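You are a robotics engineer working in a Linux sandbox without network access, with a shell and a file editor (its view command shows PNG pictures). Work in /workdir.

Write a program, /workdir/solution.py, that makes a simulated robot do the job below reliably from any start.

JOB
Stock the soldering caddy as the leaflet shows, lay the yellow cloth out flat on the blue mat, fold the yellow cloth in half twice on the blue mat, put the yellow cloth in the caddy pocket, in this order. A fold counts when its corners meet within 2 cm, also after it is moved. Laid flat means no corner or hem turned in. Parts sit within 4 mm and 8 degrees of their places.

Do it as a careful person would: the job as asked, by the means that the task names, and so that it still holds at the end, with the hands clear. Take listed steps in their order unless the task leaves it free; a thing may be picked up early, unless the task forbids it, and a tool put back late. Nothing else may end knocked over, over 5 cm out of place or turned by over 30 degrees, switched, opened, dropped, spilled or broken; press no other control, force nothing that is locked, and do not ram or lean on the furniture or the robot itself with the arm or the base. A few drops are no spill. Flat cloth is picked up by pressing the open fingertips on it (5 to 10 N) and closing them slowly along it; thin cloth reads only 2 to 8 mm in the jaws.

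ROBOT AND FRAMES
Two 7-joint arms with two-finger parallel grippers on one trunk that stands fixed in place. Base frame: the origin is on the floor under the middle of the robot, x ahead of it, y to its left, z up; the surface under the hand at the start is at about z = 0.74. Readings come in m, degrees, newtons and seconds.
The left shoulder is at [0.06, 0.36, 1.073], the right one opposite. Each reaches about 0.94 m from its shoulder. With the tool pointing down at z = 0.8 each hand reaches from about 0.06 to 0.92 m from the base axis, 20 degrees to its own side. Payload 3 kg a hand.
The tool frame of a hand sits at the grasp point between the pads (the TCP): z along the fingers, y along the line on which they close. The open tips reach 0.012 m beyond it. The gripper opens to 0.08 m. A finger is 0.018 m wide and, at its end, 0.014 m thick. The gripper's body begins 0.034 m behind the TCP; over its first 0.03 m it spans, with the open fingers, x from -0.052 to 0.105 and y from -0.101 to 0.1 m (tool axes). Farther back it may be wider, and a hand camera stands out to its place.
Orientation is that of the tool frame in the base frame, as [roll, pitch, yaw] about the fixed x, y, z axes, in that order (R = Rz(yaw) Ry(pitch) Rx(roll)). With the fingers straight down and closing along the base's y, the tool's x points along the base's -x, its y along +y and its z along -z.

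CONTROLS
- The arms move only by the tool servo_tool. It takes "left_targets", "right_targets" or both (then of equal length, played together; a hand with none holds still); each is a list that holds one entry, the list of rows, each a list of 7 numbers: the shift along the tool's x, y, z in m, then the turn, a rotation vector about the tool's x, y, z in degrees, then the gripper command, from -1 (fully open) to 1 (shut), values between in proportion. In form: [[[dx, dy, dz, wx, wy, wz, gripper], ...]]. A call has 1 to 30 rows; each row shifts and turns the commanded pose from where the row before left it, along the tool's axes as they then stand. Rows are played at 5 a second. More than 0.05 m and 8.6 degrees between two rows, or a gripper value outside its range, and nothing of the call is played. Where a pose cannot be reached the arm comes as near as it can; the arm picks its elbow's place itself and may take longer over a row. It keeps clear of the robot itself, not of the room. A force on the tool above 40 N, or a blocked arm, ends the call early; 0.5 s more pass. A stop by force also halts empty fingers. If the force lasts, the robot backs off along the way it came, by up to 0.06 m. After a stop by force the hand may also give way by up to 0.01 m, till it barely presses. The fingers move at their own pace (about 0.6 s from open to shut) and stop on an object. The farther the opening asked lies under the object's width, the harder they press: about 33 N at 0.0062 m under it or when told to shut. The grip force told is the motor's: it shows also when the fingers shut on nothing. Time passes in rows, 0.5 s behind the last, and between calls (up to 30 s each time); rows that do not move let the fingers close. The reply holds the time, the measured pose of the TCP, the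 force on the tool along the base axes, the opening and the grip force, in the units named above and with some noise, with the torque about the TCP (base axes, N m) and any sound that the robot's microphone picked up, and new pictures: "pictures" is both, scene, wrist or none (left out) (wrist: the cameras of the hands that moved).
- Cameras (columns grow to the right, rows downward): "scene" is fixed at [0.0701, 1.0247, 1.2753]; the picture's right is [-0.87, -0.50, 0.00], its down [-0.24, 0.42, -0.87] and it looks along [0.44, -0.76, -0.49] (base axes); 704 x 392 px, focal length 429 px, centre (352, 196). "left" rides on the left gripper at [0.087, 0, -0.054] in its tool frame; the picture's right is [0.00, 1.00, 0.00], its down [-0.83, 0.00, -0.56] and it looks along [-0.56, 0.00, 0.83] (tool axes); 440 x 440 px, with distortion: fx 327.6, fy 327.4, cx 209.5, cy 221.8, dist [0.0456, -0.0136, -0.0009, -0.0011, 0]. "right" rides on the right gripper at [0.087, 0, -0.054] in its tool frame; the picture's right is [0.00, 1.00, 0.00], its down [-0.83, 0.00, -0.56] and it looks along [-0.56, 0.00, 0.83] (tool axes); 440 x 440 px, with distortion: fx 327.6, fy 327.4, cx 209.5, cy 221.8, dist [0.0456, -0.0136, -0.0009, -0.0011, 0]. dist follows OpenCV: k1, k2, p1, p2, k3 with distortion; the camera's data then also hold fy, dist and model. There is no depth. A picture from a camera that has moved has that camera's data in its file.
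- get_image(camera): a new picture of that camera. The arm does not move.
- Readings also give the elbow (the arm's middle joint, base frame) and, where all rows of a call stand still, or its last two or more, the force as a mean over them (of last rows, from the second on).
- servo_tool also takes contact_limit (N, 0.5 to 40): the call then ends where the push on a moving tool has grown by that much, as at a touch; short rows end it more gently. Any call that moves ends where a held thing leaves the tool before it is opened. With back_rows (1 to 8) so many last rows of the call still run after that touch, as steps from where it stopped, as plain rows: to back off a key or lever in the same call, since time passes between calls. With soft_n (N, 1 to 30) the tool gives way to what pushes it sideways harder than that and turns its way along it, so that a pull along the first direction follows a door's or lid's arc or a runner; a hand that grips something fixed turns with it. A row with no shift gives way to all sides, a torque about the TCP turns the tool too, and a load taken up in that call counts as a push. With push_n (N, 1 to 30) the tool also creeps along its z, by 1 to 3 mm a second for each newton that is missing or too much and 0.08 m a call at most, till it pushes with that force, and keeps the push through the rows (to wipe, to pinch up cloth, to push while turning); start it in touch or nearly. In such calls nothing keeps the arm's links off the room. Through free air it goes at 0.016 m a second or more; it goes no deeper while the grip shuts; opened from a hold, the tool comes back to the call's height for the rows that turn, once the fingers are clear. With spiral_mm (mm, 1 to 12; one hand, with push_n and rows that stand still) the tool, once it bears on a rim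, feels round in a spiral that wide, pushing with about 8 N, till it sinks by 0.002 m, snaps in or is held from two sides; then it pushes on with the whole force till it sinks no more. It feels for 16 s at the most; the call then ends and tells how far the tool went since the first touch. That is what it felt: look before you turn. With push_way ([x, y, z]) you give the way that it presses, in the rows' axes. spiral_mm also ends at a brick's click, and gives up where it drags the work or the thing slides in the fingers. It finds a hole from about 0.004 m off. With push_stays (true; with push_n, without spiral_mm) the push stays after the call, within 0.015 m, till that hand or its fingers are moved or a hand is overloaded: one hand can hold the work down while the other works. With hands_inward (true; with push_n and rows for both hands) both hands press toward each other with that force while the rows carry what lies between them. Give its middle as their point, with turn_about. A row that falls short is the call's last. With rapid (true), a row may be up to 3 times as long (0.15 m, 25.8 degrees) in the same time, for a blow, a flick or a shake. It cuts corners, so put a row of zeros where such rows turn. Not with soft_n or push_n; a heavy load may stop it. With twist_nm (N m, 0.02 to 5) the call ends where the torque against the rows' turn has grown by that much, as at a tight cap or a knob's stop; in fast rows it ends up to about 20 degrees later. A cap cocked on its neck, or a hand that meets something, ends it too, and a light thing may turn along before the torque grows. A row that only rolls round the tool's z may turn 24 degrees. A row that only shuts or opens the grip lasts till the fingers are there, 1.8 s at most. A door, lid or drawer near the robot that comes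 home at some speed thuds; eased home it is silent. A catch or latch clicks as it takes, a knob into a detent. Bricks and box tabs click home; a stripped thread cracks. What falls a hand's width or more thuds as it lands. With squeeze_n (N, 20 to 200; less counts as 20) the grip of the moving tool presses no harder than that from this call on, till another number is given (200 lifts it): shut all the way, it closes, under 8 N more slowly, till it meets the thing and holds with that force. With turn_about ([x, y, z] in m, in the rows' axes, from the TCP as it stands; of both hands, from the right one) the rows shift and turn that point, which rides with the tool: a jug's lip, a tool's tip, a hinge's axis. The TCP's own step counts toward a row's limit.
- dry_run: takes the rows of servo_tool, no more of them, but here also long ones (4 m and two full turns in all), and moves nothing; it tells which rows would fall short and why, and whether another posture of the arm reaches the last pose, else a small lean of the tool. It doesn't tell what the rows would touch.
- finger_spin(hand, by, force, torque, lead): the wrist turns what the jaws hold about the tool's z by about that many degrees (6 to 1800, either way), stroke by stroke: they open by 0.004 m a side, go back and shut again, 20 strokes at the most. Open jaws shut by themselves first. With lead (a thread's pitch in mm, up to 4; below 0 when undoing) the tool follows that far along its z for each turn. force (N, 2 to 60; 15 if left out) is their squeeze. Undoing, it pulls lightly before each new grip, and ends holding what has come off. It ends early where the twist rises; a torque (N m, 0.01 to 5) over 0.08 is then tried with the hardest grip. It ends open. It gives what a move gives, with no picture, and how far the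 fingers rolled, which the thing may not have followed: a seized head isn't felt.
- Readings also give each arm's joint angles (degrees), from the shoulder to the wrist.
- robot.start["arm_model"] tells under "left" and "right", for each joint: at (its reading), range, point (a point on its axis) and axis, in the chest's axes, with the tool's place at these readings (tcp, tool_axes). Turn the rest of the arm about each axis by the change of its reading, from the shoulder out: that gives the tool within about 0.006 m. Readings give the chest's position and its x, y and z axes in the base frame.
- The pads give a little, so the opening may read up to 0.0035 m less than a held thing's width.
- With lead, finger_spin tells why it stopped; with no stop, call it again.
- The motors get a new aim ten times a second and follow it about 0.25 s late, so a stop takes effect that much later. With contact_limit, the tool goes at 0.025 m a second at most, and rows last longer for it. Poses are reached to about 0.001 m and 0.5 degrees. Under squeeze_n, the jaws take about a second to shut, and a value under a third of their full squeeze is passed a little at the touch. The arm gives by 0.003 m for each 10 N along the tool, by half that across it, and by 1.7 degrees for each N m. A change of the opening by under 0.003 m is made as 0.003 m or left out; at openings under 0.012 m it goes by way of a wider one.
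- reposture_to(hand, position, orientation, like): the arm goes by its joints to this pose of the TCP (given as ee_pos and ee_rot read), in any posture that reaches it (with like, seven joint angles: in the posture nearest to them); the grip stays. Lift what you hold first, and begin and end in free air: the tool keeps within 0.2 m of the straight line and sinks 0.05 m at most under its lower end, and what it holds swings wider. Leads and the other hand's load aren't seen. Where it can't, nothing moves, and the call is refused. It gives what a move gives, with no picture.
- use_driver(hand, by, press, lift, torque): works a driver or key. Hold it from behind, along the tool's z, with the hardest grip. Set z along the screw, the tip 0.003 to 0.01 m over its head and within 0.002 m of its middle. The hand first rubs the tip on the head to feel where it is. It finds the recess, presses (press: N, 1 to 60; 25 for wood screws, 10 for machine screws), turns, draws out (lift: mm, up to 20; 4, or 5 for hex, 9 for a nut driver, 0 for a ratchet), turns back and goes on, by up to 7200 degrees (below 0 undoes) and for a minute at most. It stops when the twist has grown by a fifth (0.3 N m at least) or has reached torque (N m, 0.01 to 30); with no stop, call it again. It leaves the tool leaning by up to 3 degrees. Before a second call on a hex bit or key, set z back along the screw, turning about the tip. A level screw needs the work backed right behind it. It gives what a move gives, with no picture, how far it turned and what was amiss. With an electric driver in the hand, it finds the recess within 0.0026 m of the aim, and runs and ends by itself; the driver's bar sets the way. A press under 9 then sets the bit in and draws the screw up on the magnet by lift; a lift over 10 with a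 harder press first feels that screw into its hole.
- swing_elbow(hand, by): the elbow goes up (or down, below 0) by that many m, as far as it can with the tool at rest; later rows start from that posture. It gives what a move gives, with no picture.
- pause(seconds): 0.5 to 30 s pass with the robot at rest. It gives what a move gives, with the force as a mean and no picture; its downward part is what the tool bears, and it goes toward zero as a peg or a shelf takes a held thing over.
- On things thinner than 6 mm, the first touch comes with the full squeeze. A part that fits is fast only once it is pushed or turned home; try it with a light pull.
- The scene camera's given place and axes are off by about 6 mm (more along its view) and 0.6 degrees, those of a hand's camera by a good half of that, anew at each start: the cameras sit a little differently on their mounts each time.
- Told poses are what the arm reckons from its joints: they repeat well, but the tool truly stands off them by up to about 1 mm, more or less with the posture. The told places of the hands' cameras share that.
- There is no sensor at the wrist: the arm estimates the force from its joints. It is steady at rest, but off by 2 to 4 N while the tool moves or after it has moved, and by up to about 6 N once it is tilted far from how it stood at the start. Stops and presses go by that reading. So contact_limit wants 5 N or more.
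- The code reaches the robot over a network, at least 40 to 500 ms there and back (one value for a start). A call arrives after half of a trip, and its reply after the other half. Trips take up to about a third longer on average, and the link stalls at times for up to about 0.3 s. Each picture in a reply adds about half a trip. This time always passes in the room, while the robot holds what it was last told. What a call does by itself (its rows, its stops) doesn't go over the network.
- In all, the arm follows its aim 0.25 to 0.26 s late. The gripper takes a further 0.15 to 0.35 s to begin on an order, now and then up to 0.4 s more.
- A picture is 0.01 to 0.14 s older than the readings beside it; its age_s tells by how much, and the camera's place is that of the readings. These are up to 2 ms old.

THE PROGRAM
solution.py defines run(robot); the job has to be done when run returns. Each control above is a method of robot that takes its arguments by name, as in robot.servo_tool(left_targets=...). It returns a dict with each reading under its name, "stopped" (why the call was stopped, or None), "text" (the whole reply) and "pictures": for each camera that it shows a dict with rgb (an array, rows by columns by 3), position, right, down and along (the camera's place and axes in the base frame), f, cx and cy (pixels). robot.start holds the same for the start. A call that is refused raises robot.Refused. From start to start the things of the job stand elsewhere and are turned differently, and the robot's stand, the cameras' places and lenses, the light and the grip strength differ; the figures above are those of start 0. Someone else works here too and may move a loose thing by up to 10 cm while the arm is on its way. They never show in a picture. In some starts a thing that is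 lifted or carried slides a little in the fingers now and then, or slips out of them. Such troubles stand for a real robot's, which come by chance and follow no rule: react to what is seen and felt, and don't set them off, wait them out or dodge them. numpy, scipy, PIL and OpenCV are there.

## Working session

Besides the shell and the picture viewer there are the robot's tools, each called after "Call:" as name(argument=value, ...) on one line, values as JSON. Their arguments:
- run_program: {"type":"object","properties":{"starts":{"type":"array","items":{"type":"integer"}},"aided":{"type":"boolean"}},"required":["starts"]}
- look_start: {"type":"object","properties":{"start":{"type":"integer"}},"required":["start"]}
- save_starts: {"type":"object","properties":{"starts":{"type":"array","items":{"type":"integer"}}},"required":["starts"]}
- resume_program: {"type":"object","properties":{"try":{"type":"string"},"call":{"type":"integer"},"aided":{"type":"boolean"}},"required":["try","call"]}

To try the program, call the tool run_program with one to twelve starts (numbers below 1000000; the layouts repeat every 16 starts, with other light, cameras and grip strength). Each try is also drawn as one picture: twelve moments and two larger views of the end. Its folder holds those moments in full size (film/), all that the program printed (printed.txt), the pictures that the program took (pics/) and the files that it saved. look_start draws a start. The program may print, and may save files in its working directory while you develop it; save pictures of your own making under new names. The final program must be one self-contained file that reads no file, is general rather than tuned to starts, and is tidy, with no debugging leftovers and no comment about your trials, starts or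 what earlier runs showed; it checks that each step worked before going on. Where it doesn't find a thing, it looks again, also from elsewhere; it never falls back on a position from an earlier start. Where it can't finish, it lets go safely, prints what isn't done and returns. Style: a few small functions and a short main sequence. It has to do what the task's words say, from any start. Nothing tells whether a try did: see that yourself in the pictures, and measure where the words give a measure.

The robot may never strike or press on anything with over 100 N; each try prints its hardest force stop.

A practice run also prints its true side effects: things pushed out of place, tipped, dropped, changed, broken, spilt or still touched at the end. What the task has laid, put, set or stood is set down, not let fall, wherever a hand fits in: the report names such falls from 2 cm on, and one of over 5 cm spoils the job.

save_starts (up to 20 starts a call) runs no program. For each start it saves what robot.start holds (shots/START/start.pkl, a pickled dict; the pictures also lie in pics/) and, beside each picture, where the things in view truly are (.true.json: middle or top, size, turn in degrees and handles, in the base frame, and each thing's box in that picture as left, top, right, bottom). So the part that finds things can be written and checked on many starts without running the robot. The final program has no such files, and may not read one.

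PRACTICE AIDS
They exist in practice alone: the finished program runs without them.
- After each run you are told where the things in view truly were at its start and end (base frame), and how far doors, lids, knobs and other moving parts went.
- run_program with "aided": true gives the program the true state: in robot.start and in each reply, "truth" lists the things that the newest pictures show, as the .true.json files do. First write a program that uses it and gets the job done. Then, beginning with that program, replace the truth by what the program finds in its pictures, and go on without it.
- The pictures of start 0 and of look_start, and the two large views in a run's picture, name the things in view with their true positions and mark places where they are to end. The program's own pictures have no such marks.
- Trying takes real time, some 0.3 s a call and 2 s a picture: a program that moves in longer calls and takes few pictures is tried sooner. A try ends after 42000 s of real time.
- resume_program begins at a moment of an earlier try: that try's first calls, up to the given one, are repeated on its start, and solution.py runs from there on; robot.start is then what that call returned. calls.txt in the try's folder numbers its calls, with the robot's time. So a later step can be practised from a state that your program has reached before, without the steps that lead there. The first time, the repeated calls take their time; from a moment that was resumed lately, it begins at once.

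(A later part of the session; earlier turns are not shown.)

```bash
cd /workdir && wc -l src/*.py && cat src/f_cloth.py
```

```text
   295 src/a_core.py
   116 src/b_view.py
    52 src/b_view_old.py
    31 src/c_bench.py
    31 src/c_bench_old.py
    99 src/c_parts.py
    96 src/core0.py
    83 src/d_bench.py
   148 src/d_find.py
   351 src/d_stock.py
   285 src/e_cloth.py
   120 src/e_shape.py
    77 src/e_shape_028.py
    93 src/e_shape_033.py
   474 src/f_cloth.py
   256 src/f_cloth_021.py
   317 src/f_cloth_024.py
   356 src/f_cloth_028.py
   368 src/f_cloth_033.py
    34 src/view0.py
  3682 total
# ---------------------------------------------------------------- the cloth: taking it and laying it

BITE, GAP, INSET = 0.045, 0.008, 0.016
THICK, RIDGE = 0.002, 0.044


class Pinch:
    """A grip on the cloth's edge: one finger on the mat outside it, the other on the cloth."""

    def __init__(self, hand, point, normal, to_partner, layers=1, lean=None, bite=BITE):
        self.hand, self.point, self.normal, self.layers = hand, point, normal, layers
        self.bite, self.wide, self.calm = bite, bite + GAP, -0.2 if layers == 1 else 0.0
        self.inward = across(normal) * np.sign(across(normal) @ to_partner)
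        self.yaw = heading(self.inward)
        if lean is None:
            lean = np.interp(norm(to_partner), [0.13, 0.22], [14 if hand == "left" else 22, 0])
        self.upright = leaned(tool(self.yaw), self.inward, lean)
        self.R = leaned(self.upright, -normal, 0.4 + 1.6 * layers)
        self.start, self.end = point - normal * (bite - GAP) / 2, point - normal * (bite - 0.006)

    def pose(self, xy, height, turned=0.0):
        """The pose that has the shut fingertips at a height over the mat."""
        p, R = in_reach(self.hand, above(xy, height + 0.012), turn(UP, turned) @ self.upright)
        return above(xy, height + tip_depth(R, 0.002)), R

    def pressing(self, height):
        return in_reach(self.hand, above(self.start, height + THICK * self.layers + tip_depth(self.R, self.wide)), self.R)

    def margin(self, terrain):
        """The least room that the reach, the mat's edge and the things on the bench leave to this grip."""
        p = above(self.start, 0.004 + tip_depth(self.R, self.wide))
        wrist = abs(nearest(self.yaw - easy_yaw(self.hand, p), 0))
        reach = min(reach_left(self.hand, above(xy, 0.014), self.R) for xy in (self.start, self.end))
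        on_mat = (self.point + self.normal * (GAP + 0.014) - terrain.bench.corner)[0] + 0.008
        return min(reach + 0.01, on_mat, (150 - wrist) / 1000, self.stretch() - self.calm, terrain.room_for_hand((p, self.R), self.wide))

    def stretch(self):
        """How far the arm is out beyond the folded postures in which a pressing hand chatters."""
        return norm(self.end - 0.21 * self.R[:2, 2] - SHOULDER[self.hand][:2]) - 0.47


class Ridge(Pinch):
    """A grip with both fingers on the cloth, which rises between them along the line to the other hand."""

    def __init__(self, hand, point, to_partner, layers, leans):
        super().__init__(hand, point, across(unit(to_partner)), to_partner, layers)
        self.start = self.end = point
        self.wide, self.calm = RIDGE, 0.02
        for lean in leans:
            self.R = self.upright = leaned(tool(self.yaw), to_partner, lean)
            if self.stretch() > 0.06:
                break


class HemRidge(Ridge):
    """The left hand's ridge at the hems of two layers: it lands nearly upright, and then tips onto the lower one."""

    def __init__(self, hem, to_partner):
        super().__init__("left", hem, to_partner, 2, [6])
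        self.upright = leaned(self.R, to_partner, 16)


def edge_grips(left, right, outward, leans=(None, None), **options):
    """Both hands' grips on the edge between two corners."""
    along = unit(left - right)
    left, right = left - along * INSET, right + along * INSET
    return [Pinch("left", left, outward, right - left, lean=leans[0], **options),
            Pinch("right", right, outward, left - right, lean=leans[1], **options)]


def sheet_grips(corners):
    """Both ends of the open cloth's middle line."""
    left, right = corners[:2].mean(0), corners[2:].mean(0)
    way = unit(right - left)
    return [Ridge("left", left + way * 0.018, way, 1, [0]), Ridge("right", right - way * 0.018, -way, 1, [0, 8, 15, 22])]


def strip_grips(hem, spine):
    """Both ends of the strip's middle line."""
    way = unit(spine - hem)
    return [HemRidge(hem, way), Ridge("right", spine - way * 0.012, -way, 2, [24])]


def stack_grips(corners):
    """Both ends of the folded cloth's near edge."""
    return edge_grips(corners[0], corners[3], across(unit(corners[0] - corners[3])), (5, 24), layers=4, bite=0.037)


def elbow_room(grips):
    return min(arms_apart(*((above(xy, 0.014), g.R) for g, xy in zip(grips, places)))
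               for places in ([g.start for g in grips], [g.end for g in grips]))


def come_over(rig, grips):
    """Brings the open hands just over their grips, the left one from its own side."""
    if all(g.hand == "left" for g in grips):
        rig.travel("right", *RIGHT_REST)
    for g in grips[::-1]:
        p, R = g.pressing(0.12)
        aside = [0, 0.12, 0.03] if g.hand == "left" and len(grips) > 1 else 0
        if not rig.go({g.hand: [in_reach(g.hand, p + aside, g.R) + (g.wide,)]}):
            return False
    return rig.go({g.hand: [g.pressing(height) for height in (0.08, 0.035, 0.02, 0.012, 0.008)] for g in grips})


def bare_lower_hem(rig, grip):
    """Presses both hands down, slides the top layer back with the left one and tips it onto the hem below."""
    for shift, tip in ((0, 0), (0.013, 0), (0, 16)):
        (p, R), steps = rig.pose("left"), np.clip(np.arange(8) / 5, 0, 1)
        axes = [leaned(R, grip.inward, tip * s) for s in steps]
        track = [(p + (R - S)[:, 2] * 0.012 + np.r_[grip.inward * shift * s, 0], S, grip.wide) for s, S in zip(steps, axes)]
        rig.play({"left": track, "right": [(*rig.pose("right"), grip.wide)] * 8}, push_n=7, squeeze_n=200)


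def gather(rig, grips):
    """Presses the open fingers on the cloth and shuts them slowly."""
    hands, least = [g.hand for g in grips], 0.01 + THICK * grips[-1].layers
    for attempt in range(3):
        wide = min(grips[0].wide, max(rig.width(hand) for hand in hands))
        openings = np.r_[[wide] * 6, np.arange(wide - 0.0045, least + 0.001, -0.0045), [least] * 2]
        shifts = (wide - np.r_[wide, wide, openings[:-2]]) / 2
        stop = rig.play({g.hand: [(rig.pose(g.hand)[0] + np.r_[unit(g.end - g.start), 0] * s, rig.pose(g.hand)[1], opening)
                                  for s, opening in zip(shifts, openings)] for g in grips}, push_n=7, squeeze_n=200)
        if not stop or max(rig.width(hand) for hand in hands) < 0.02:
            break
    rig.play({hand: [(*raised(rig.pose(hand), 0.001), 0)] * 4 for hand in hands}, pictures=PICS)


def pinch_up(rig, grips):
    """Takes the cloth by these grips; lets go again unless all hands hold it."""
    hands = [g.hand for g in grips]
    if come_over(rig, grips):
        if isinstance(grips[0], HemRidge):
            bare_lower_hem(rig, grips[0])
        gather(rig, grips)
        say(rig, "pinched %s %d stretch %s" % (type(grips[0]).__name__, grips[-1].layers, np.round([g.stretch() for g in grips], 2)), hands)  #DEV
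        if all(rig.width(hand) > 0.0009 for hand in hands):
            return True
    log("  PINCH FAILED")  #DEV
    rig.play({hand: [(*raised(rig.pose(hand), up), 0.03) for up in (0.003, 0.004, 0.005, 0.02, 0.05)] for hand in hands})
    return False


class Carry:
    """The hands that hold the cloth; they move as one, given by their middle and the heading along the held edge."""

    def __init__(self, rig, grips):
        self.rig, self.grips, self.hands = rig, grips, [g.hand for g in grips]
        places = [rig.pose(g.hand)[0][:2] if rig else g.end for g in grips]
        self.start, self.half = np.mean(places, 0), norm(places[0] - places[-1]) / 2
        self.line = nearest(heading(places[0] - places[-1] if self.half else across(grips[0].normal)), 80)

    def poses(self, middle, height, line):
        return [g.pose(middle + toward(line) * self.half * side, height, line - self.line) for g, side in zip(self.grips, (1, -1))]

    def move(self, stages, speed, **options):
        return self.rig.move(dict(zip(self.hands, zip(*(self.poses(*stage) for stage in stages)))), speed, **options)

    def lift(self, over, to, height, line):
        """Peels the cloth off the mat and takes it, hanging, to a place."""
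        over = (self.start + over) / 2
        stages = [(self.start, 0.04, self.line), (over, height * 0.7, self.line)]
        stages += [(over + (to - over) * s, height + 0.02, self.line + (line - self.line) * s) for s in (0.2, 0.4, 0.6, 0.8, 1)]
        self.move(stages + [(to, height, line)] * 3, 0.18, pictures=PICS)

    def tighten(self, middle, height, line, most):
        """Parts the hands, each by so much at the most, till the cloth between them is taut."""
        track, before = [], self.half
        for self.half in np.arange(before, min(before + most, 0.175) + 0.003, 0.0025):
            track.append([pose + (0,) for pose in self.poses(middle, height, line)])
        stop = self.rig.play(dict(zip(HANDS, zip(*track))), contact_limit=6)
        self.half = norm(self.rig.pose("left")[0] - self.rig.pose("right")[0]) / 2 - 0.003 * bool(stop)
        say(self.rig, "tightened %.3f to %.3f" % (2 * before, 2 * self.half))  #DEV

    def lay(self, hem, way, length, laid, line, floor=0.0, drag=0.05):
        """Lays so much of the hanging length along a way, the trailing hem ending at a place."""
        top = floor + length
        stages = [(hem - way * drag, top + 0.012), (hem - way * (drag - 0.04), top - 0.008), (hem + way * (laid + 0.025), top - laid - 0.01)]
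        self.move([stage + (line,) for stage in stages], 0.12, pictures=PICS)

    def is_flipped(self, way, line):
        """Whether cloth that is laid along a way comes to lie the other side up."""
        return toward(heading(self.grips[0].normal) + line - self.line) @ way < 0

    def let_go(self, way, flipped, wide=BITE + GAP):
        """Opens the fingers so that the cloth between them unrolls along the way; a hem that is turned over is wiped open."""
        if flipped:
            steps = [(0, 0, 0.03), (0, 0, 0.03)] + [(s, 0, 0.03) for s in np.arange(0.014, wide + 0.022, 0.012)]
        else:
            opening = np.linspace(0.02, wide, 5)
            steps = [(s / 2, 0, w) for s, w in zip(np.r_[0, 0, opening], np.r_[opening, wide, wide])]
        steps += [(steps[-1][0], up, steps[-1][2]) for up in (0.02, 0.05)]
        tracks = {hand: [] for hand in self.hands}
        for hand, (s, up, opening) in itertools.product(self.hands, steps):
            p, R = self.rig.pose(hand)
            q, S = in_reach(hand, p + np.r_[way * s, up], R)
            tracks[hand].append((q + UP * (tip_depth(S, opening) - tip_depth(R, 0.002)), S, opening))
        self.rig.play(tracks, pictures=PICS)


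# ---------------------------------------------------------------- the cloth: where to lay it

def room_on_mat(terrain, corners):
    x, y = (corners - terrain.bench.corner).T
    return min(x.min() - 0.005, y.min() + 0.405, terrain.room(np.c_[corners, [MAT + 0.003] * 4]).min() - 0.012)


def carry_margins(terrain, grips, line, stages):
    """The room for both hands at these stages (middle, height, how far they may lean to reach) of laying the cloth."""
    carry = Carry(None, grips)
    for middle, height, lean in stages:
        for g, side in zip(grips, (1, -1)):
            yield lean + reach_left(g.hand, above(middle + toward(line) * carry.half * side, height), turn(UP, line - carry.line) @ g.upright)
        poses = carry.poses(middle, height, line)
        yield 2 * (arms_apart(*poses) - 0.04)
        yield from (terrain.room_for_hand(pose, 0.03) + 0.01 for pose in poses)


def grip_margins(terrain, grips):
    yield from (g.stretch() - g.calm for g in grips)
    yield 2 * (elbow_room(grips) - 0.04)
    yield from (g.margin(terrain) for g in grips)


def flat_margins(terrain, middle, u):
    """The room for laying the open cloth, for taking its far edge and for taking its middle line."""
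    corners = corners_of(middle, u, SIDE, SIDE)
    yield room_on_mat(terrain, corners)
    yield from grip_margins(terrain, sheet_grips(corners))
    grips = edge_grips(corners[1], corners[2], u)
    yield from grip_margins(terrain, grips)
    yield from carry_margins(terrain, grips, heading(u) + 90, [(middle - u * 0.11, 0.01, 0.06), (middle + u * 0.17, 0.27, 0.12)])


def strip_margins(terrain, middle, u):
    """The room for laying the cloth as a strip along u with its spine on the right, and for taking that up."""
    hem, spine = (middle + across(u) * side * SIDE / 4 for side in (1, -1))
    yield room_on_mat(terrain, corners_of(middle, u, SIDE, SIDE / 2))
    yield from grip_margins(terrain, strip_grips(hem, spine))
    grips = sheet_grips(corners_of(middle, u, SIDE, SIDE))
    yield from carry_margins(terrain, grips, heading(u), [(hem, 0.13, 0.05), (spine, 0.01, 0.04)])


def stack_margins(terrain, middle, u):
    """The room for laying the cloth folded twice, from far to near, and for taking it up again."""
    corners = corners_of(middle, u, SIDE / 2, SIDE / 2)
    yield room_on_mat(terrain, corners)
    yield from grip_margins(terrain, stack_grips(corners))
    grips = strip_grips(corners[:2].mean(0) - across(u) * 0.013, corners[2:].mean(0))
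    yield from carry_margins(terrain, grips, heading(u) + 90, [(middle + u * 0.13, 0.14, 0.08), (middle - u * 0.06, 0.012, 0.03)])


def best_place(terrain, headings, margins, ahead=0.21):
    """The middle and the direction that leave the most room."""
    best, most = None, -1.0
    for step in (0.02, 0.005):
        centre, angles = (best[0], heading(best[1]) + np.array([-3, 0, 3])) if best else (terrain.bench.corner + [ahead, -0.18], headings)
        for x, y, angle in itertools.product(*[range(-2, 3) if best else sorted(range(-4, 5), key=abs)] * 2, angles):
            place, least = (centre + step * np.array([x, y]), toward(angle)), 1.0
            for margin in margins(terrain, *place):
                least = min(least, margin)
                if least <= most:
                    break
            else:
                best, most = place, least
    log("  place", best[0] - terrain.bench.corner, heading(best[1]), np.round(list(margins(terrain, *best)), 3))  #DEV
    return best


# ---------------------------------------------------------------- the cloth: laying it flat

def tip_grips(shape, top_only):
    """One-hand grips at the outline's tips, by the edge or on the top layer, each with its tip."""
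    for i, hand, side in itertools.product(shape.tips or [0], HANDS, (1, -1)):
        out = shape.line(i - 15, i + 15)[1]
        if top_only:
            yield i, Ridge(hand, shape[i] - out * 0.045, out * side, 2, [0])
        else:
            yield i, Pinch(hand, shape[i] - out * 0.004, out, across(out) * side)


def sweep(rig, terrain, shape, tried, top_only):
    """Lifts the cloth by a tip with one hand and draws it out, so that a corner of it trails."""
    grips, corner = [], terrain.bench.corner
    for i, grip in tip_grips(shape, top_only):
        worth = shape.corner(i)[1] + 8 * norm(shape[i] - shape.middle) - sum(norm(shape[i] - p) < 0.06 for p in tried)
        worth += 0.2 * (grip.hand == "right") - abs(nearest(grip.yaw - easy_yaw(grip.hand, above(shape[i], 0)), 0)) / 1000
        grips.append((worth + 30 * min(grip.margin(terrain), 0) - 2 * (grip.margin(terrain) < 0) + 6 * min(grip.stretch(), 0), grip))
    grip = max(grips, key=lambda pair: pair[0])[1]
    hand, row = grip.hand, min(0.29, 0.58 - corner[0])
    end, way = (corner + [row, -0.37], toward(-87)) if hand == "right" else (corner + [row - 0.14, -0.07], toward(125))
    log("  sweep", hand, grip.point, top_only)  #DEV
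    if not pinch_up(rig, [grip]):
        return tried + [grip.point]
    R = tool(nearest(grip.yaw + heading(way) - heading(grip.normal), easy_yaw(hand, above(end, 0)), 180))
    back = max(s for s in np.arange(0.1, 0.34, 0.02) if s < 0.11 or reach_left(hand, above(end - way * s, 0.36)) > -0.1)
    rig.go({hand: [(above(grip.end, 0.06), None), in_reach(hand, above(shape.middle, 0.3), grip.R), in_reach(hand, above(end - way * back, 0.38), R)]})
    rig.move({hand: [in_reach(hand, above(end - way * back * s, z), R) for s, z in ((0.85, 0.31), (0.55, 0.19), (0.1, 0.045), (0, 0.03))]})
    Carry(rig, [grip]).let_go(way, R[:2, 1] @ way * (grip.upright[:2, 1] @ grip.normal) < 0, 0.03)
    return [end + way * BITE / 2]


def beside(shape, tip, side):
    """The place on the outline next to a tip at which to grip it, and the outward normal there."""
    point, normal = shape.line(tip + 2 * side, tip + 14 * side)
    return point + across(normal) * side * (INSET - 0.016), normal


def spread_choices(shape):
    """Pairs of places on the outline to lift the cloth by, each with its worth; the first is at a corner."""
    looks = {i: shape.corner(i)[1] for i in shape.tips}
    for i, s, k in itertools.product(shape.tips, (-1, 1), range(60, 200)):
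        j = i + k * s
        length, other = norm(shape[j] - shape[i]), looks.get(j % len(shape.ring))
        if other is not None and -0.06 < length - SIDE < 0.02:
            worth = looks[i] + other + (0.2 + looks[i] * other) * np.exp(-((length - SIDE + 0.005) / 0.02) ** 2)
            yield worth - 8 * shape.waviness(i, j), beside(shape, i, s), beside(shape, j, -s)
        elif k % 4 == 0 and 0.14 < length < 0.28 and shape.waviness(j - 14, j + 14) < 0.008:
            worth = 1.5 * looks[i] - 2 * abs(length - 0.22) - 10 * shape.waviness(j - 14, j + 14)
            yield worth - 5 * shape.waviness(i, j), beside(shape, i, s), shape.line(j - 9, j + 9)


def plan_spread(terrain, shape, tried):
    """The best two grips that the hands can take, and the hand that has the corner."""
    plans = []
    for (worth, *places), hands in itertools.product(spread_choices(shape), (HANDS, HANDS[::-1])):
        apart = places[0][0] - places[1][0]
        grips = sorted((Pinch(h, *place, apart * s) for h, place, s in zip(hands, places, (-1, 1))), key=lambda g: g.hand)
        line = nearest(heading(grips[0].end - grips[1].end), 80)
        if -5 < line < 175:
            worth -= abs(line - 90) / 400 + sum(0.25 * (norm(g.point - p) < 0.05) for g in grips for p in tried)
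            plans.append((worth + 4 * sum(min(g.stretch(), 0) for g in grips), grips, hands[0]))
    for worth, grips, lead in sorted(plans, key=lambda plan: -plan[0]):
        if worth > -0.3 and min(g.margin(terrain) for g in grips) > 0 and elbow_room(grips) > 0.055:
            log("  plan", worth, lead, np.array([g.point for g in grips]), elbow_room(grips))  #DEV
            return grips, lead


def spread(rig, shape, place, tried, grips, lead):
    """Lifts the cloth with both hands till it hangs free, and lays it down from far to near."""
    if not pinch_up(rig, grips):
        return tried + [g.point for g in grips] * 2
    carry, (middle, u) = Carry(rig, grips), place
    line, length = heading(u) + 90, SIDE - BITE
    carry.lift(shape.middle, middle + u * 0.1, length + 0.04, line)
    carry.tighten(middle + u * 0.1, length + 0.04, line, 0.07)
    rest = max(SIDE / 2 - INSET - carry.half - 0.015, 0)
    end = middle - u * (length - SIDE / 2) + toward(line) * (rest if lead == "left" else -rest)
    length += min(rest, 0.025)
    carry.lay(end + u * length, -u, length, length - 0.045, line)
    carry.move([(end, 0.005, line)], 0.1)
    log("  laid flipped", carry.is_flipped(-u, line))  #DEV
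    carry.let_go(-u, carry.is_flipped(-u, line))
    return [rig.pose(hand)[0][:2] for hand in HANDS]


def wipe(rig, terrain, hand, corner, out, length):
    """Strokes a corner outward with shut fingertips, just clear of the mat."""
    stages = [(length, 0.13), (length, 0.03), (length, 0.012), (length, 0.0035), (0.012, 0.0035), (0.007, 0.0035), (0.007, 0.012)]
    strokes = []
    for yaw in heading(out) + np.arange(0, 360, 45):
        axes = [in_reach(hand, above(corner - out * back, 0.014), tool(yaw))[1] for back, _ in stages]
        poses = [(above(corner - out * back, height + tip_depth(R, 0)), R, 0) for (back, height), R in zip(stages, axes)]
        room = min(min(terrain.room_for_hand(pose[:2], 0), reach_left(hand, *pose[:2]) + 0.01, 0.015) for pose in poses[3:6])
        strokes.append((room - abs(nearest(yaw - easy_yaw(hand, poses[0][0]), 0)) / 20000, poses))
    room, poses = max(strokes, key=lambda stroke: stroke[0])
    log("  wipe", hand, corner, length, room)  #DEV
    if room > 0 and rig.go({hand: poses[:2]}):
        rig.move({hand: poses[2:]}, 0.06)
    rig.lift([hand], 0.14)


def wipe_corners(rig, terrain, shape, u):
    middle, u, size = shape.frame(u)
    corners = corners_of(middle, u, *size)
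    for hand, ends in (("right", corners[2:]), ("left", corners[:2])):
        for corner, missing in zip(ends, shape.missing(ends)):
            wipe(rig, terrain, hand, corner, unit(corner - middle), 2 * missing + 0.04)
        park(rig, terrain.bench, hand)


def lay_flat(rig, terrain, place):
    """Works the cloth open step by step; gives its corners once it lies flat where it can be folded."""
    tried, areas, allowed = [], [], 0.01
    for attempt in range(TRIES):
        shape = look_at_cloth(rig, terrain.bench)
        if shape.flaw() < 0.032:
            wipe_corners(rig, terrain, shape, place[1])
            shape = look_at_cloth(rig, terrain.bench, shape.middle)
            corners = shape.corners(place[1])
            log("  ridge margins", np.round(list(grip_margins(terrain, sheet_grips(corners))), 3))  #DEV
            if shape.flaw() < allowed and min(grip_margins(terrain, sheet_grips(corners))) > -0.005:
                return corners
            allowed += 0.002
        areas.append(shape.area / SIDE ** 2)
        stuck = len(areas) > 2 and max(areas[-2:]) < min(areas[-3] + 0.03, 0.8)
        plan = areas[-1] > 0.3 and not stuck and not shape.is_folded() and plan_spread(terrain, shape, tried)
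        if plan:
            tried = spread(rig, shape, place, tried, *plan)
        else:
            tried, areas = sweep(rig, terrain, shape, tried, shape.is_folded()), []
    raise Unfinished("the cloth could not be laid flat")


# ---------------------------------------------------------------- the cloth: folding it

def drape(rig, grips, hem, way):
    """Lifts the cloth by a ridge till its halves hang together, and lays them down along a way."""
    carry, length, line = Carry(rig, grips), (SIDE - grips[0].wide) / 2, nearest(heading(way) + 90, 80, 180)
    carry.lift(carry.start, hem - way * 0.06, length + 0.02, line)
    carry.tighten(hem - way * 0.06, length + 0.02, line, 0.06 * carry.half)
    gaps("hanging")  #DEV
    carry.lay(hem - way * 0.01, way, length, length - 0.04, line, 0, 0.04)
    carry.move([(hem + way * (length + 0.002), 0.004 * grips[-1].layers + 0.004, line)], 0.08, pictures=PICS)
    carry.let_go(way, False, 0.045)


def fold_once(rig, terrain, corners, place):
    """Folds the flat cloth into a strip; gives the strip's shape if the layers match."""
    grips, (middle, u) = sheet_grips(corners), place
    aimed(grips)  #DEV
    if pinch_up(rig, grips):
        drape(rig, grips, middle + across(u) * SIDE / 4, -across(u))
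        shape = look_at_cloth(rig, terrain.bench, middle, 0.003)
        gaps("ONCE")  #DEV
        if shape.mismatch(u, SIDE, SIDE / 2) < 0.006:
            return shape


def fold_again(rig, terrain, strip, along, place):
    """Folds the strip into a square; gives the square's corners if the layers match."""
    corners, (middle, u) = strip.corners(along), place
    way = -across(unit(corners[1] - corners[0]))
    inside = corners[:2].mean(0) + way * SIDE / 4
    grips = strip_grips(strip.edge(inside, -way), strip.edge(inside, way))
    log("  strip margins", np.round(list(grip_margins(terrain, grips)), 3))  #DEV
    aimed(grips)  #DEV
    if pinch_up(rig, grips):
        drape(rig, grips, middle + u * SIDE / 4, -u)
        shape = look_at_cloth(rig, terrain.bench, middle, 0.005)
        gaps("TWICE")  #DEV
        if shape.mismatch(u, SIDE / 2, SIDE / 2) < 0.009:
            return shape.corners(u)


def fold_twice(rig, terrain):
    """Lays the cloth flat and folds it, over again where a fold is not neat; gives its corners."""
    flat = best_place(terrain, range(0, 31, 5), flat_margins)
    strip = best_place(terrain, range(30, 61, 5), strip_margins)
    stack = best_place(terrain, range(0, 41, 10), stack_margins, 0.29)
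    for attempt in range(ROUNDS):
        shape = fold_once(rig, terrain, lay_flat(rig, terrain, flat), strip)
        corners = shape and fold_again(rig, terrain, shape, strip[1], stack)
        if corners is not None:
            return corners
    raise Unfinished("the cloth could not be folded neatly")


def into_pocket(rig, terrain, corners):
    """Lifts the folded cloth by its spine and lays it into the pocket from far to near."""
    grips, way = stack_grips(corners), toward(180)
    log("  stack margins", np.round(list(grip_margins(terrain, grips)), 3))  #DEV
    if not pinch_up(rig, grips):
        return
    gaps("stack")  #DEV
    carry, length, floor = Carry(rig, grips), SIDE / 2 - grips[0].bite, HOLE_FLOOR - MAT
    hem = terrain.bench.pocket - way * SIDE / 4 - [0, 0.01]
    carry.lift(corners.mean(0), hem - way * 0.01, length + 0.07, 90)
    gaps("carried")  #DEV
    carry.lay(hem + way * 0.015, way, length, length - 0.05, 90, floor, 0.025)
    carry.move([(hem + way * length, floor + 0.012, 90)], 0.08, pictures=PICS)
    log("  pocket room", np.array([terrain.room_for_hand(rig.pose(g.hand), 0.03) for g in grips]))  #DEV
    gaps("down")  #DEV
    carry.let_go(way, False, 0.036)
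```

```bash
cd /workdir && cat src/a_core.py && cat exp/e23.py && cat b.sh
```

```text
import itertools

import cv2
import numpy as np
from scipy import ndimage
from scipy.optimize import least_squares
from scipy.spatial import ConvexHull
from scipy.spatial.transform import Rotation

HANDS = ("left", "right")
SHOULDER = {"left": np.array([0.06, 0.36, 1.073]), "right": np.array([0.06, -0.36, 1.073])}
LENS = np.array([0.087, 0.0, -0.054])
UP = np.array([0.0, 0.0, 1.0])
DOWN = np.diag([-1.0, 1.0, -1.0])
MAT = 0.74


class Unfinished(Exception):
    """The job can't be taken any further."""


# ---------------------------------------------------------------- geometry

def unit(v):
    return np.asarray(v, float) / max(np.linalg.norm(v), 1e-12)


def norm(v):
    return np.linalg.norm(v, axis=-1)


def turn(axis, degrees):
    return Rotation.from_rotvec(unit(axis) * degrees, degrees=True).as_matrix()


def swing(a, b):
    """The least turn that takes one unit vector to another."""
    return turn(np.cross(a, b), np.degrees(np.arctan2(norm(np.cross(a, b)), a @ b)))


def heading(v):
    return np.degrees(np.arctan2(v[1], v[0]))


def toward(degrees):
    return np.array([np.cos(np.radians(degrees)), np.sin(np.radians(degrees))])


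def across(v):
    """The level vector a quarter turn to the left of v."""
    return np.array([-v[1], v[0]])


def nearest(angle, to, period=360):
    return to + (angle - to + period / 2) % period - period / 2


def above(xy, height):
    return np.array([xy[0], xy[1], MAT + height])


def compose(a, b):
    """A pose given in the axes of another; a pose is a place and axes."""
    return a[0] + a[1] @ b[0], a[1] @ b[1]


def inverse(pose):
    return -pose[0] @ pose[1], pose[1].T


def shifted(pose, x):
    return pose[0] + x[:3], Rotation.from_rotvec(x[3:]).as_matrix() @ pose[1]


def placed(points, pose):
    return pose[0] + points @ pose[1].T


def raised(pose, by):
    return pose[0] + UP * by, pose[1]


def angle_between(R, S):
    return np.degrees(Rotation.from_matrix(S.T @ R).magnitude())


def tool(yaw=0.0, pitch=0.0):
    """Fingers down and turned by yaw; a pitch above 0 swings the tips to the camera's side."""
    return turn(UP, yaw) @ turn([0, 1, 0], pitch) @ DOWN


def leaned(R, way, degrees):
    """R with the fingertips swung toward a level direction."""
    return turn([way[1], -way[0], 0], degrees) @ R


def easy_yaw(hand, p):
    """The yaw at which the last wrist joint is in the middle of its range."""
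    return heading(p[:2] - SHOULDER[hand][:2]) + (-45 if hand == "left" else 45)


def reach_left(hand, p, R=DOWN):
    """How far inside the arm's reach a pose lies (below 0: outside)."""
    wrist = p - 0.21 * R[:, 2] - SHOULDER[hand]
    return min(0.718 - np.hypot(norm(wrist[:2]) - 0.088, wrist[2]), norm(wrist[:2]) - 0.315)


def in_reach(hand, p, R):
    """The pose, leaned as little as the arm needs to get there."""
    out = unit(p[:2] - SHOULDER[hand][:2])
    tries = (leaned(R, out, lean) for lean in sorted(range(-40, 42, 2), key=abs))
    return p, next((S for S in tries if reach_left(hand, p, S) > 0.004), R)


def tip_depth(R, opening):
    """How far the fingertips reach below the TCP."""
    return abs(R[2]) @ [0.009, opening / 2 + 0.014, 0.012]


def box(low, high):
    return np.array(list(itertools.product(*zip(low, high))), float)


def circle(radius, z):
    return np.c_[toward(np.arange(0, 360, 10)).T * radius, np.full(36, z)]


def fingers(opening):
    """The corners of both fingers in the tool's axes."""
    side = [(0, 0.012), (0.014, 0.012), (0.027, -0.016), (0.027, -0.034), (0, -0.034)]
    return np.array([[(x, s * (opening / 2 + y), z) for y, z in side for x in (-0.01, 0.01)] for s in (1, -1)])


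PALM = [box((-0.023, -0.102, -0.045), (0.023, 0.102, -0.034)), box((-0.03, -0.102, -0.11), (0.03, 0.102, -0.045)),
        box((-0.052, -0.017, -0.088), (0, 0.017, -0.046)), box((0, -0.016, -0.085), (0.116, 0.016, -0.048)),
        np.r_[circle(0.05, -0.27)[::3], circle(0.05, -0.1)[::3]]]


def forearm(hand, p, R):
    """Where the elbow and the wrist are when the elbow is up."""
    shoulder, z = SHOULDER[hand], R[:, 2]
    top = p - 0.21 * z
    wrist = top - 0.088 * unit(top - shoulder - (top - shoulder) @ z * z)
    way, far = unit(wrist - shoulder), norm(wrist - shoulder)
    part = (far ** 2 + 0.327 ** 2 - 0.393 ** 2) / (2 * far)
    return shoulder + part * way + np.sqrt(max(0.327 ** 2 - part ** 2, 0)) * unit(UP - way[2] * way), wrist


def wrist_bend(hand, p, R):
    """The angle between forearm and tool; the wrist flails where it is small."""
    elbow, wrist = forearm(hand, p, R)
    return np.degrees(np.arccos(unit(wrist - elbow) @ R[:, 2]))


def arm_balls(hand, p, R):
    """Balls (middles, radii) that cover the forearm and the hand."""
    body = np.array([[0, 0, -0.21], [0, 0, -0.15], [0, 0.07, -0.07], [0, -0.07, -0.07], [-0.02, 0, -0.07], [0.095, 0, -0.067]])
    return np.r_[np.linspace(*forearm(hand, p, R), 7), placed(body, (p, R))], np.array([0.06] * 8 + [0.05, 0.032, 0.032, 0.032, 0.022])


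def arms_apart(left, right):
    """The clearance between the arms at two poses."""
    (a, r), (b, s) = arm_balls("left", *left), arm_balls("right", *right)
    return (norm(a[:, None] - b) - r[:, None] - s).min()


# ---------------------------------------------------------------- moving

def split(hand, p, R):
    """A pose as place, lean and yaw, in which straight paths stay clear of the wrist's limits."""
    axis = np.cross(-UP, R[:, 2])
    lean = unit(axis) * np.degrees(np.arctan2(norm(axis), -R[2, 2]))
    flat = Rotation.from_rotvec(-lean, degrees=True).as_matrix() @ R @ DOWN
    return np.r_[p, lean[:2], nearest(heading(flat[:, 0]), easy_yaw(hand, p))]


def join(a):
    return a[:3], Rotation.from_rotvec([a[3], a[4], 0], degrees=True).as_matrix() @ tool(a[5])


class Rig:
    """The robot, moved by poses in the base frame."""

    def __init__(self, robot):
        self.robot, self.now = robot, robot.start
        self.opening = {hand: min(self.width(hand), 0.08) for hand in HANDS}
        self.mount = {hand: np.zeros(6) for hand in HANDS}

    def pose(self, hand):
        angles = self.now[hand + "_ee_rot"]
        return np.array(self.now[hand + "_ee_pos"]), Rotation.from_euler("xyz", angles, degrees=True).as_matrix()

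    def width(self, hand):
        return self.now[hand + "_grip_width"]

    def view(self, hand):
        reply = self.robot.get_image(camera=hand)
        note_truth(reply)  #DEV
        p, R = self.pose(hand)
        return View(reply["pictures"][hand], self.mount[hand], p + fingers(self.width(hand)) @ R.T)

    def rows(self, hand, track):
        (p, R), rows = self.pose(hand), []
        for q, S, opening in track:
            spin = Rotation.from_matrix(R.T @ S).as_rotvec(degrees=True)
            rows.append([float(v) for v in (*R.T @ (q - p), *spin, np.clip(1 - opening / 0.04, -1, 1))])
            p, R = q, S
        return [rows]

    def play(self, tracks, **options):
        """Plays one (place, axes, opening) per row and hand; tells why it was stopped, if it was."""
        for call in range(8):
            if not all(self.is_at(h, *track[0][:2], 0.0499, 8.5) for h, track in tracks.items()):
                bridge = self.tracks({h: track[:1] for h, track in tracks.items()}, 0.2)
                tracks = {h: [*bridge[h], *track[1:]] for h, track in tracks.items()}
                log("  LAG", self.now["t"], len(bridge[next(iter(bridge))]))  #DEV
            self.now = self.robot.servo_tool(**{h + "_targets": self.rows(h, track[:30]) for h, track in tracks.items()}, **options)
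            self.opening.update({h: track[:30][-1][2] for h, track in tracks.items()})
            tracks = {h: track[30:] for h, track in tracks.items()}
            note_truth(self.now)  #DEV
            if self.now["stopped"]: log("  STOP", self.now["t"], self.now["stopped"][:150])  #DEV
            if self.now["stopped"] or not any(tracks.values()):
                break
        return self.now["stopped"]

    def tracks(self, ways, speed):
        """Rows through each hand's goals (place, axes or None[, opening]), the hands keeping step."""
        at = {h: np.r_[split(h, *self.pose(h)), self.opening[h]] for h in ways}
        tracks = {h: [] for h in ways}
        for goals in zip(*ways.values()):
            to = {h: np.r_[np.r_[g[0], at[h][3:6]] if g[1] is None else split(h, *g[:2]), g[2] if g[2:] else at[h][6]]
                  for h, g in zip(ways, goals)}
            steps = max(max(norm((to[h] - at[h])[:3]) * 5 / speed, norm((to[h] - at[h])[3:6]) / 7, 1) for h in ways)
            for s, h in itertools.product(np.linspace(0, 1, int(np.ceil(steps)) + 1)[1:], ways):
                a = at[h] + s * (to[h] - at[h])
                tracks[h].append((*join(a), a[6]))
            at = to
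        return tracks

    def move(self, ways, speed=0.2, **options):
        return self.play(self.tracks(ways, speed), **options)

    def is_at(self, hand, p, R, gap=0.003, degrees=1.5):
        q, S = self.pose(hand)
        return norm(q - p) < gap and angle_between(R, S) < degrees

    def go(self, ways, speed=0.24):
        """Moves through free air and makes up for what fell short; tells whether the hands got there."""
        ends = {h: [track[-1]] for h, track in self.tracks(ways, speed).items()}
        for attempt in range(3):
            if self.move(ends if attempt else ways, speed):
                return False
            if all(self.is_at(h, *ends[h][0][:2]) for h in ends):
                return True
            log("  SHORT", self.now["t"], {h: np.round(split(h, *self.pose(h)) - split(h, *ends[h][0][:2]), 3).tolist() for h in ends})  #DEV
        return False

    def can_reach(self, ways):
        """Whether the arms get through the goals, each other and their own limits counted."""
        tracks = {h: track[(len(track) - 1) % 4::4] for h, track in self.tracks(ways, 0.24).items()}
        try:
            text = self.robot.dry_run(**{h + "_targets": self.rows(h, track[-30:]) for h, track in tracks.items()})["text"]
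        except self.robot.Refused as why:
            log("  REFUSED", why)  #DEV
            return False
        if "every row is in reach" not in text: log("  dry", text[:400].replace("\n", " "))  #DEV
        return "every row is in reach" in text

    def unwind(self, hand, goal=None):
        """Brings an elbow that has swung aside back up, or a stuck arm to its goal; the hand must be in free air."""
        angles, (p, R) = self.now[hand + "_joint angles"], goal or self.pose(hand)
        if abs(angles[2]) < 25 and (abs(angles[4]) < 25 or R[2, 2] > -0.95) and self.is_at(hand, p, R, 0.02, 8):
            return
        side, out = 1 if hand == "right" else -1, heading(p[:2] - SHOULDER[hand][:2])
        like = [side * out, 0, 0, 120, 0, 60, side * (out - split(hand, p, R)[5])]
        try:
            self.now = self.robot.reposture_to(hand=hand, position=p.tolist(), like=[float(a) for a in like],
                                               orientation=Rotation.from_matrix(R).as_euler("xyz", degrees=True).tolist())
            log("  unwind", hand, angles, self.now[hand + "_joint angles"])  #DEV
        except self.robot.Refused as why:
            log("  unwind refused", why)  #DEV
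            pass

    def travel(self, hand, p, R):
        """Takes the empty hand to a pose high over the bench, keeping it off its shoulder."""
        here, out = self.pose(hand)[0], self.pose(hand)[0] - SHOULDER[hand]
        clear = here + np.r_[unit(out[:2]) * max(0.42 - norm(out[:2]), 0), max(MAT + 0.16 - here[2], 0)]
        self.go({hand: [(clear, None)] * bool(norm(clear - here) > 0.01) + [(p, R, 0.08)]})
        self.unwind(hand, (p, R))

    def lift(self, hands, height):
        """Takes the hands straight up to at least this height over the mat."""
        self.move({h: [(np.maximum(self.pose(h)[0], [-9, -9, MAT + height]), None)] for h in hands})


PICS='wrist'; TRIES=9; ROUNDS=3; LIMIT=560
INSET=[.016,.009][VAR%2]; RIDGE=[.044,.052][(VAR//2)%2]
_look=look_at_cloth
def look_at_cloth(rig,bench,middle=None,height=.002):
    if middle is None and rig.now['t']>LIMIT: raise Unfinished('time')
    return _look(rig,bench,middle,height)
def run(robot):
    rig=Rig(robot); note_truth(robot.start); log('VARIANT',INSET,RIDGE)
    try: chain(rig)
    except Unfinished as why: print('UNFINISHED',why)
    say(rig,'END')
def chain(rig):
    bench=meet_bench(rig)
    for p in bench.parts: p.pose=bench.seat(p,90)
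    _look(rig,bench); bench.free=ndimage.minimum_filter1d(bench.free,25); terrain=Terrain(bench,bench.solids())
    log('SETUP',START,(bench.caddy[0].round(4).tolist(),rig.mount['left'].round(4).tolist(),rig.mount['right'].round(4).tolist()))
    into_pocket(rig,terrain,fold_twice(rig,terrain))
    rig.lift(HANDS,.16); park(rig,bench,'left')
    rig.travel('right',*in_reach('right',*camera_at(above(bench.pocket-[0,.06],.36),70,22))); rig.view('right'); gaps('POCKET')
#!/bin/bash
./build.sh src/a_core.py src/b_view.py exp/dbg.py src/c_parts.py src/d_find.py src/d_bench.py src/d_stock.py src/e_shape.py src/f_cloth.py "$@"
```

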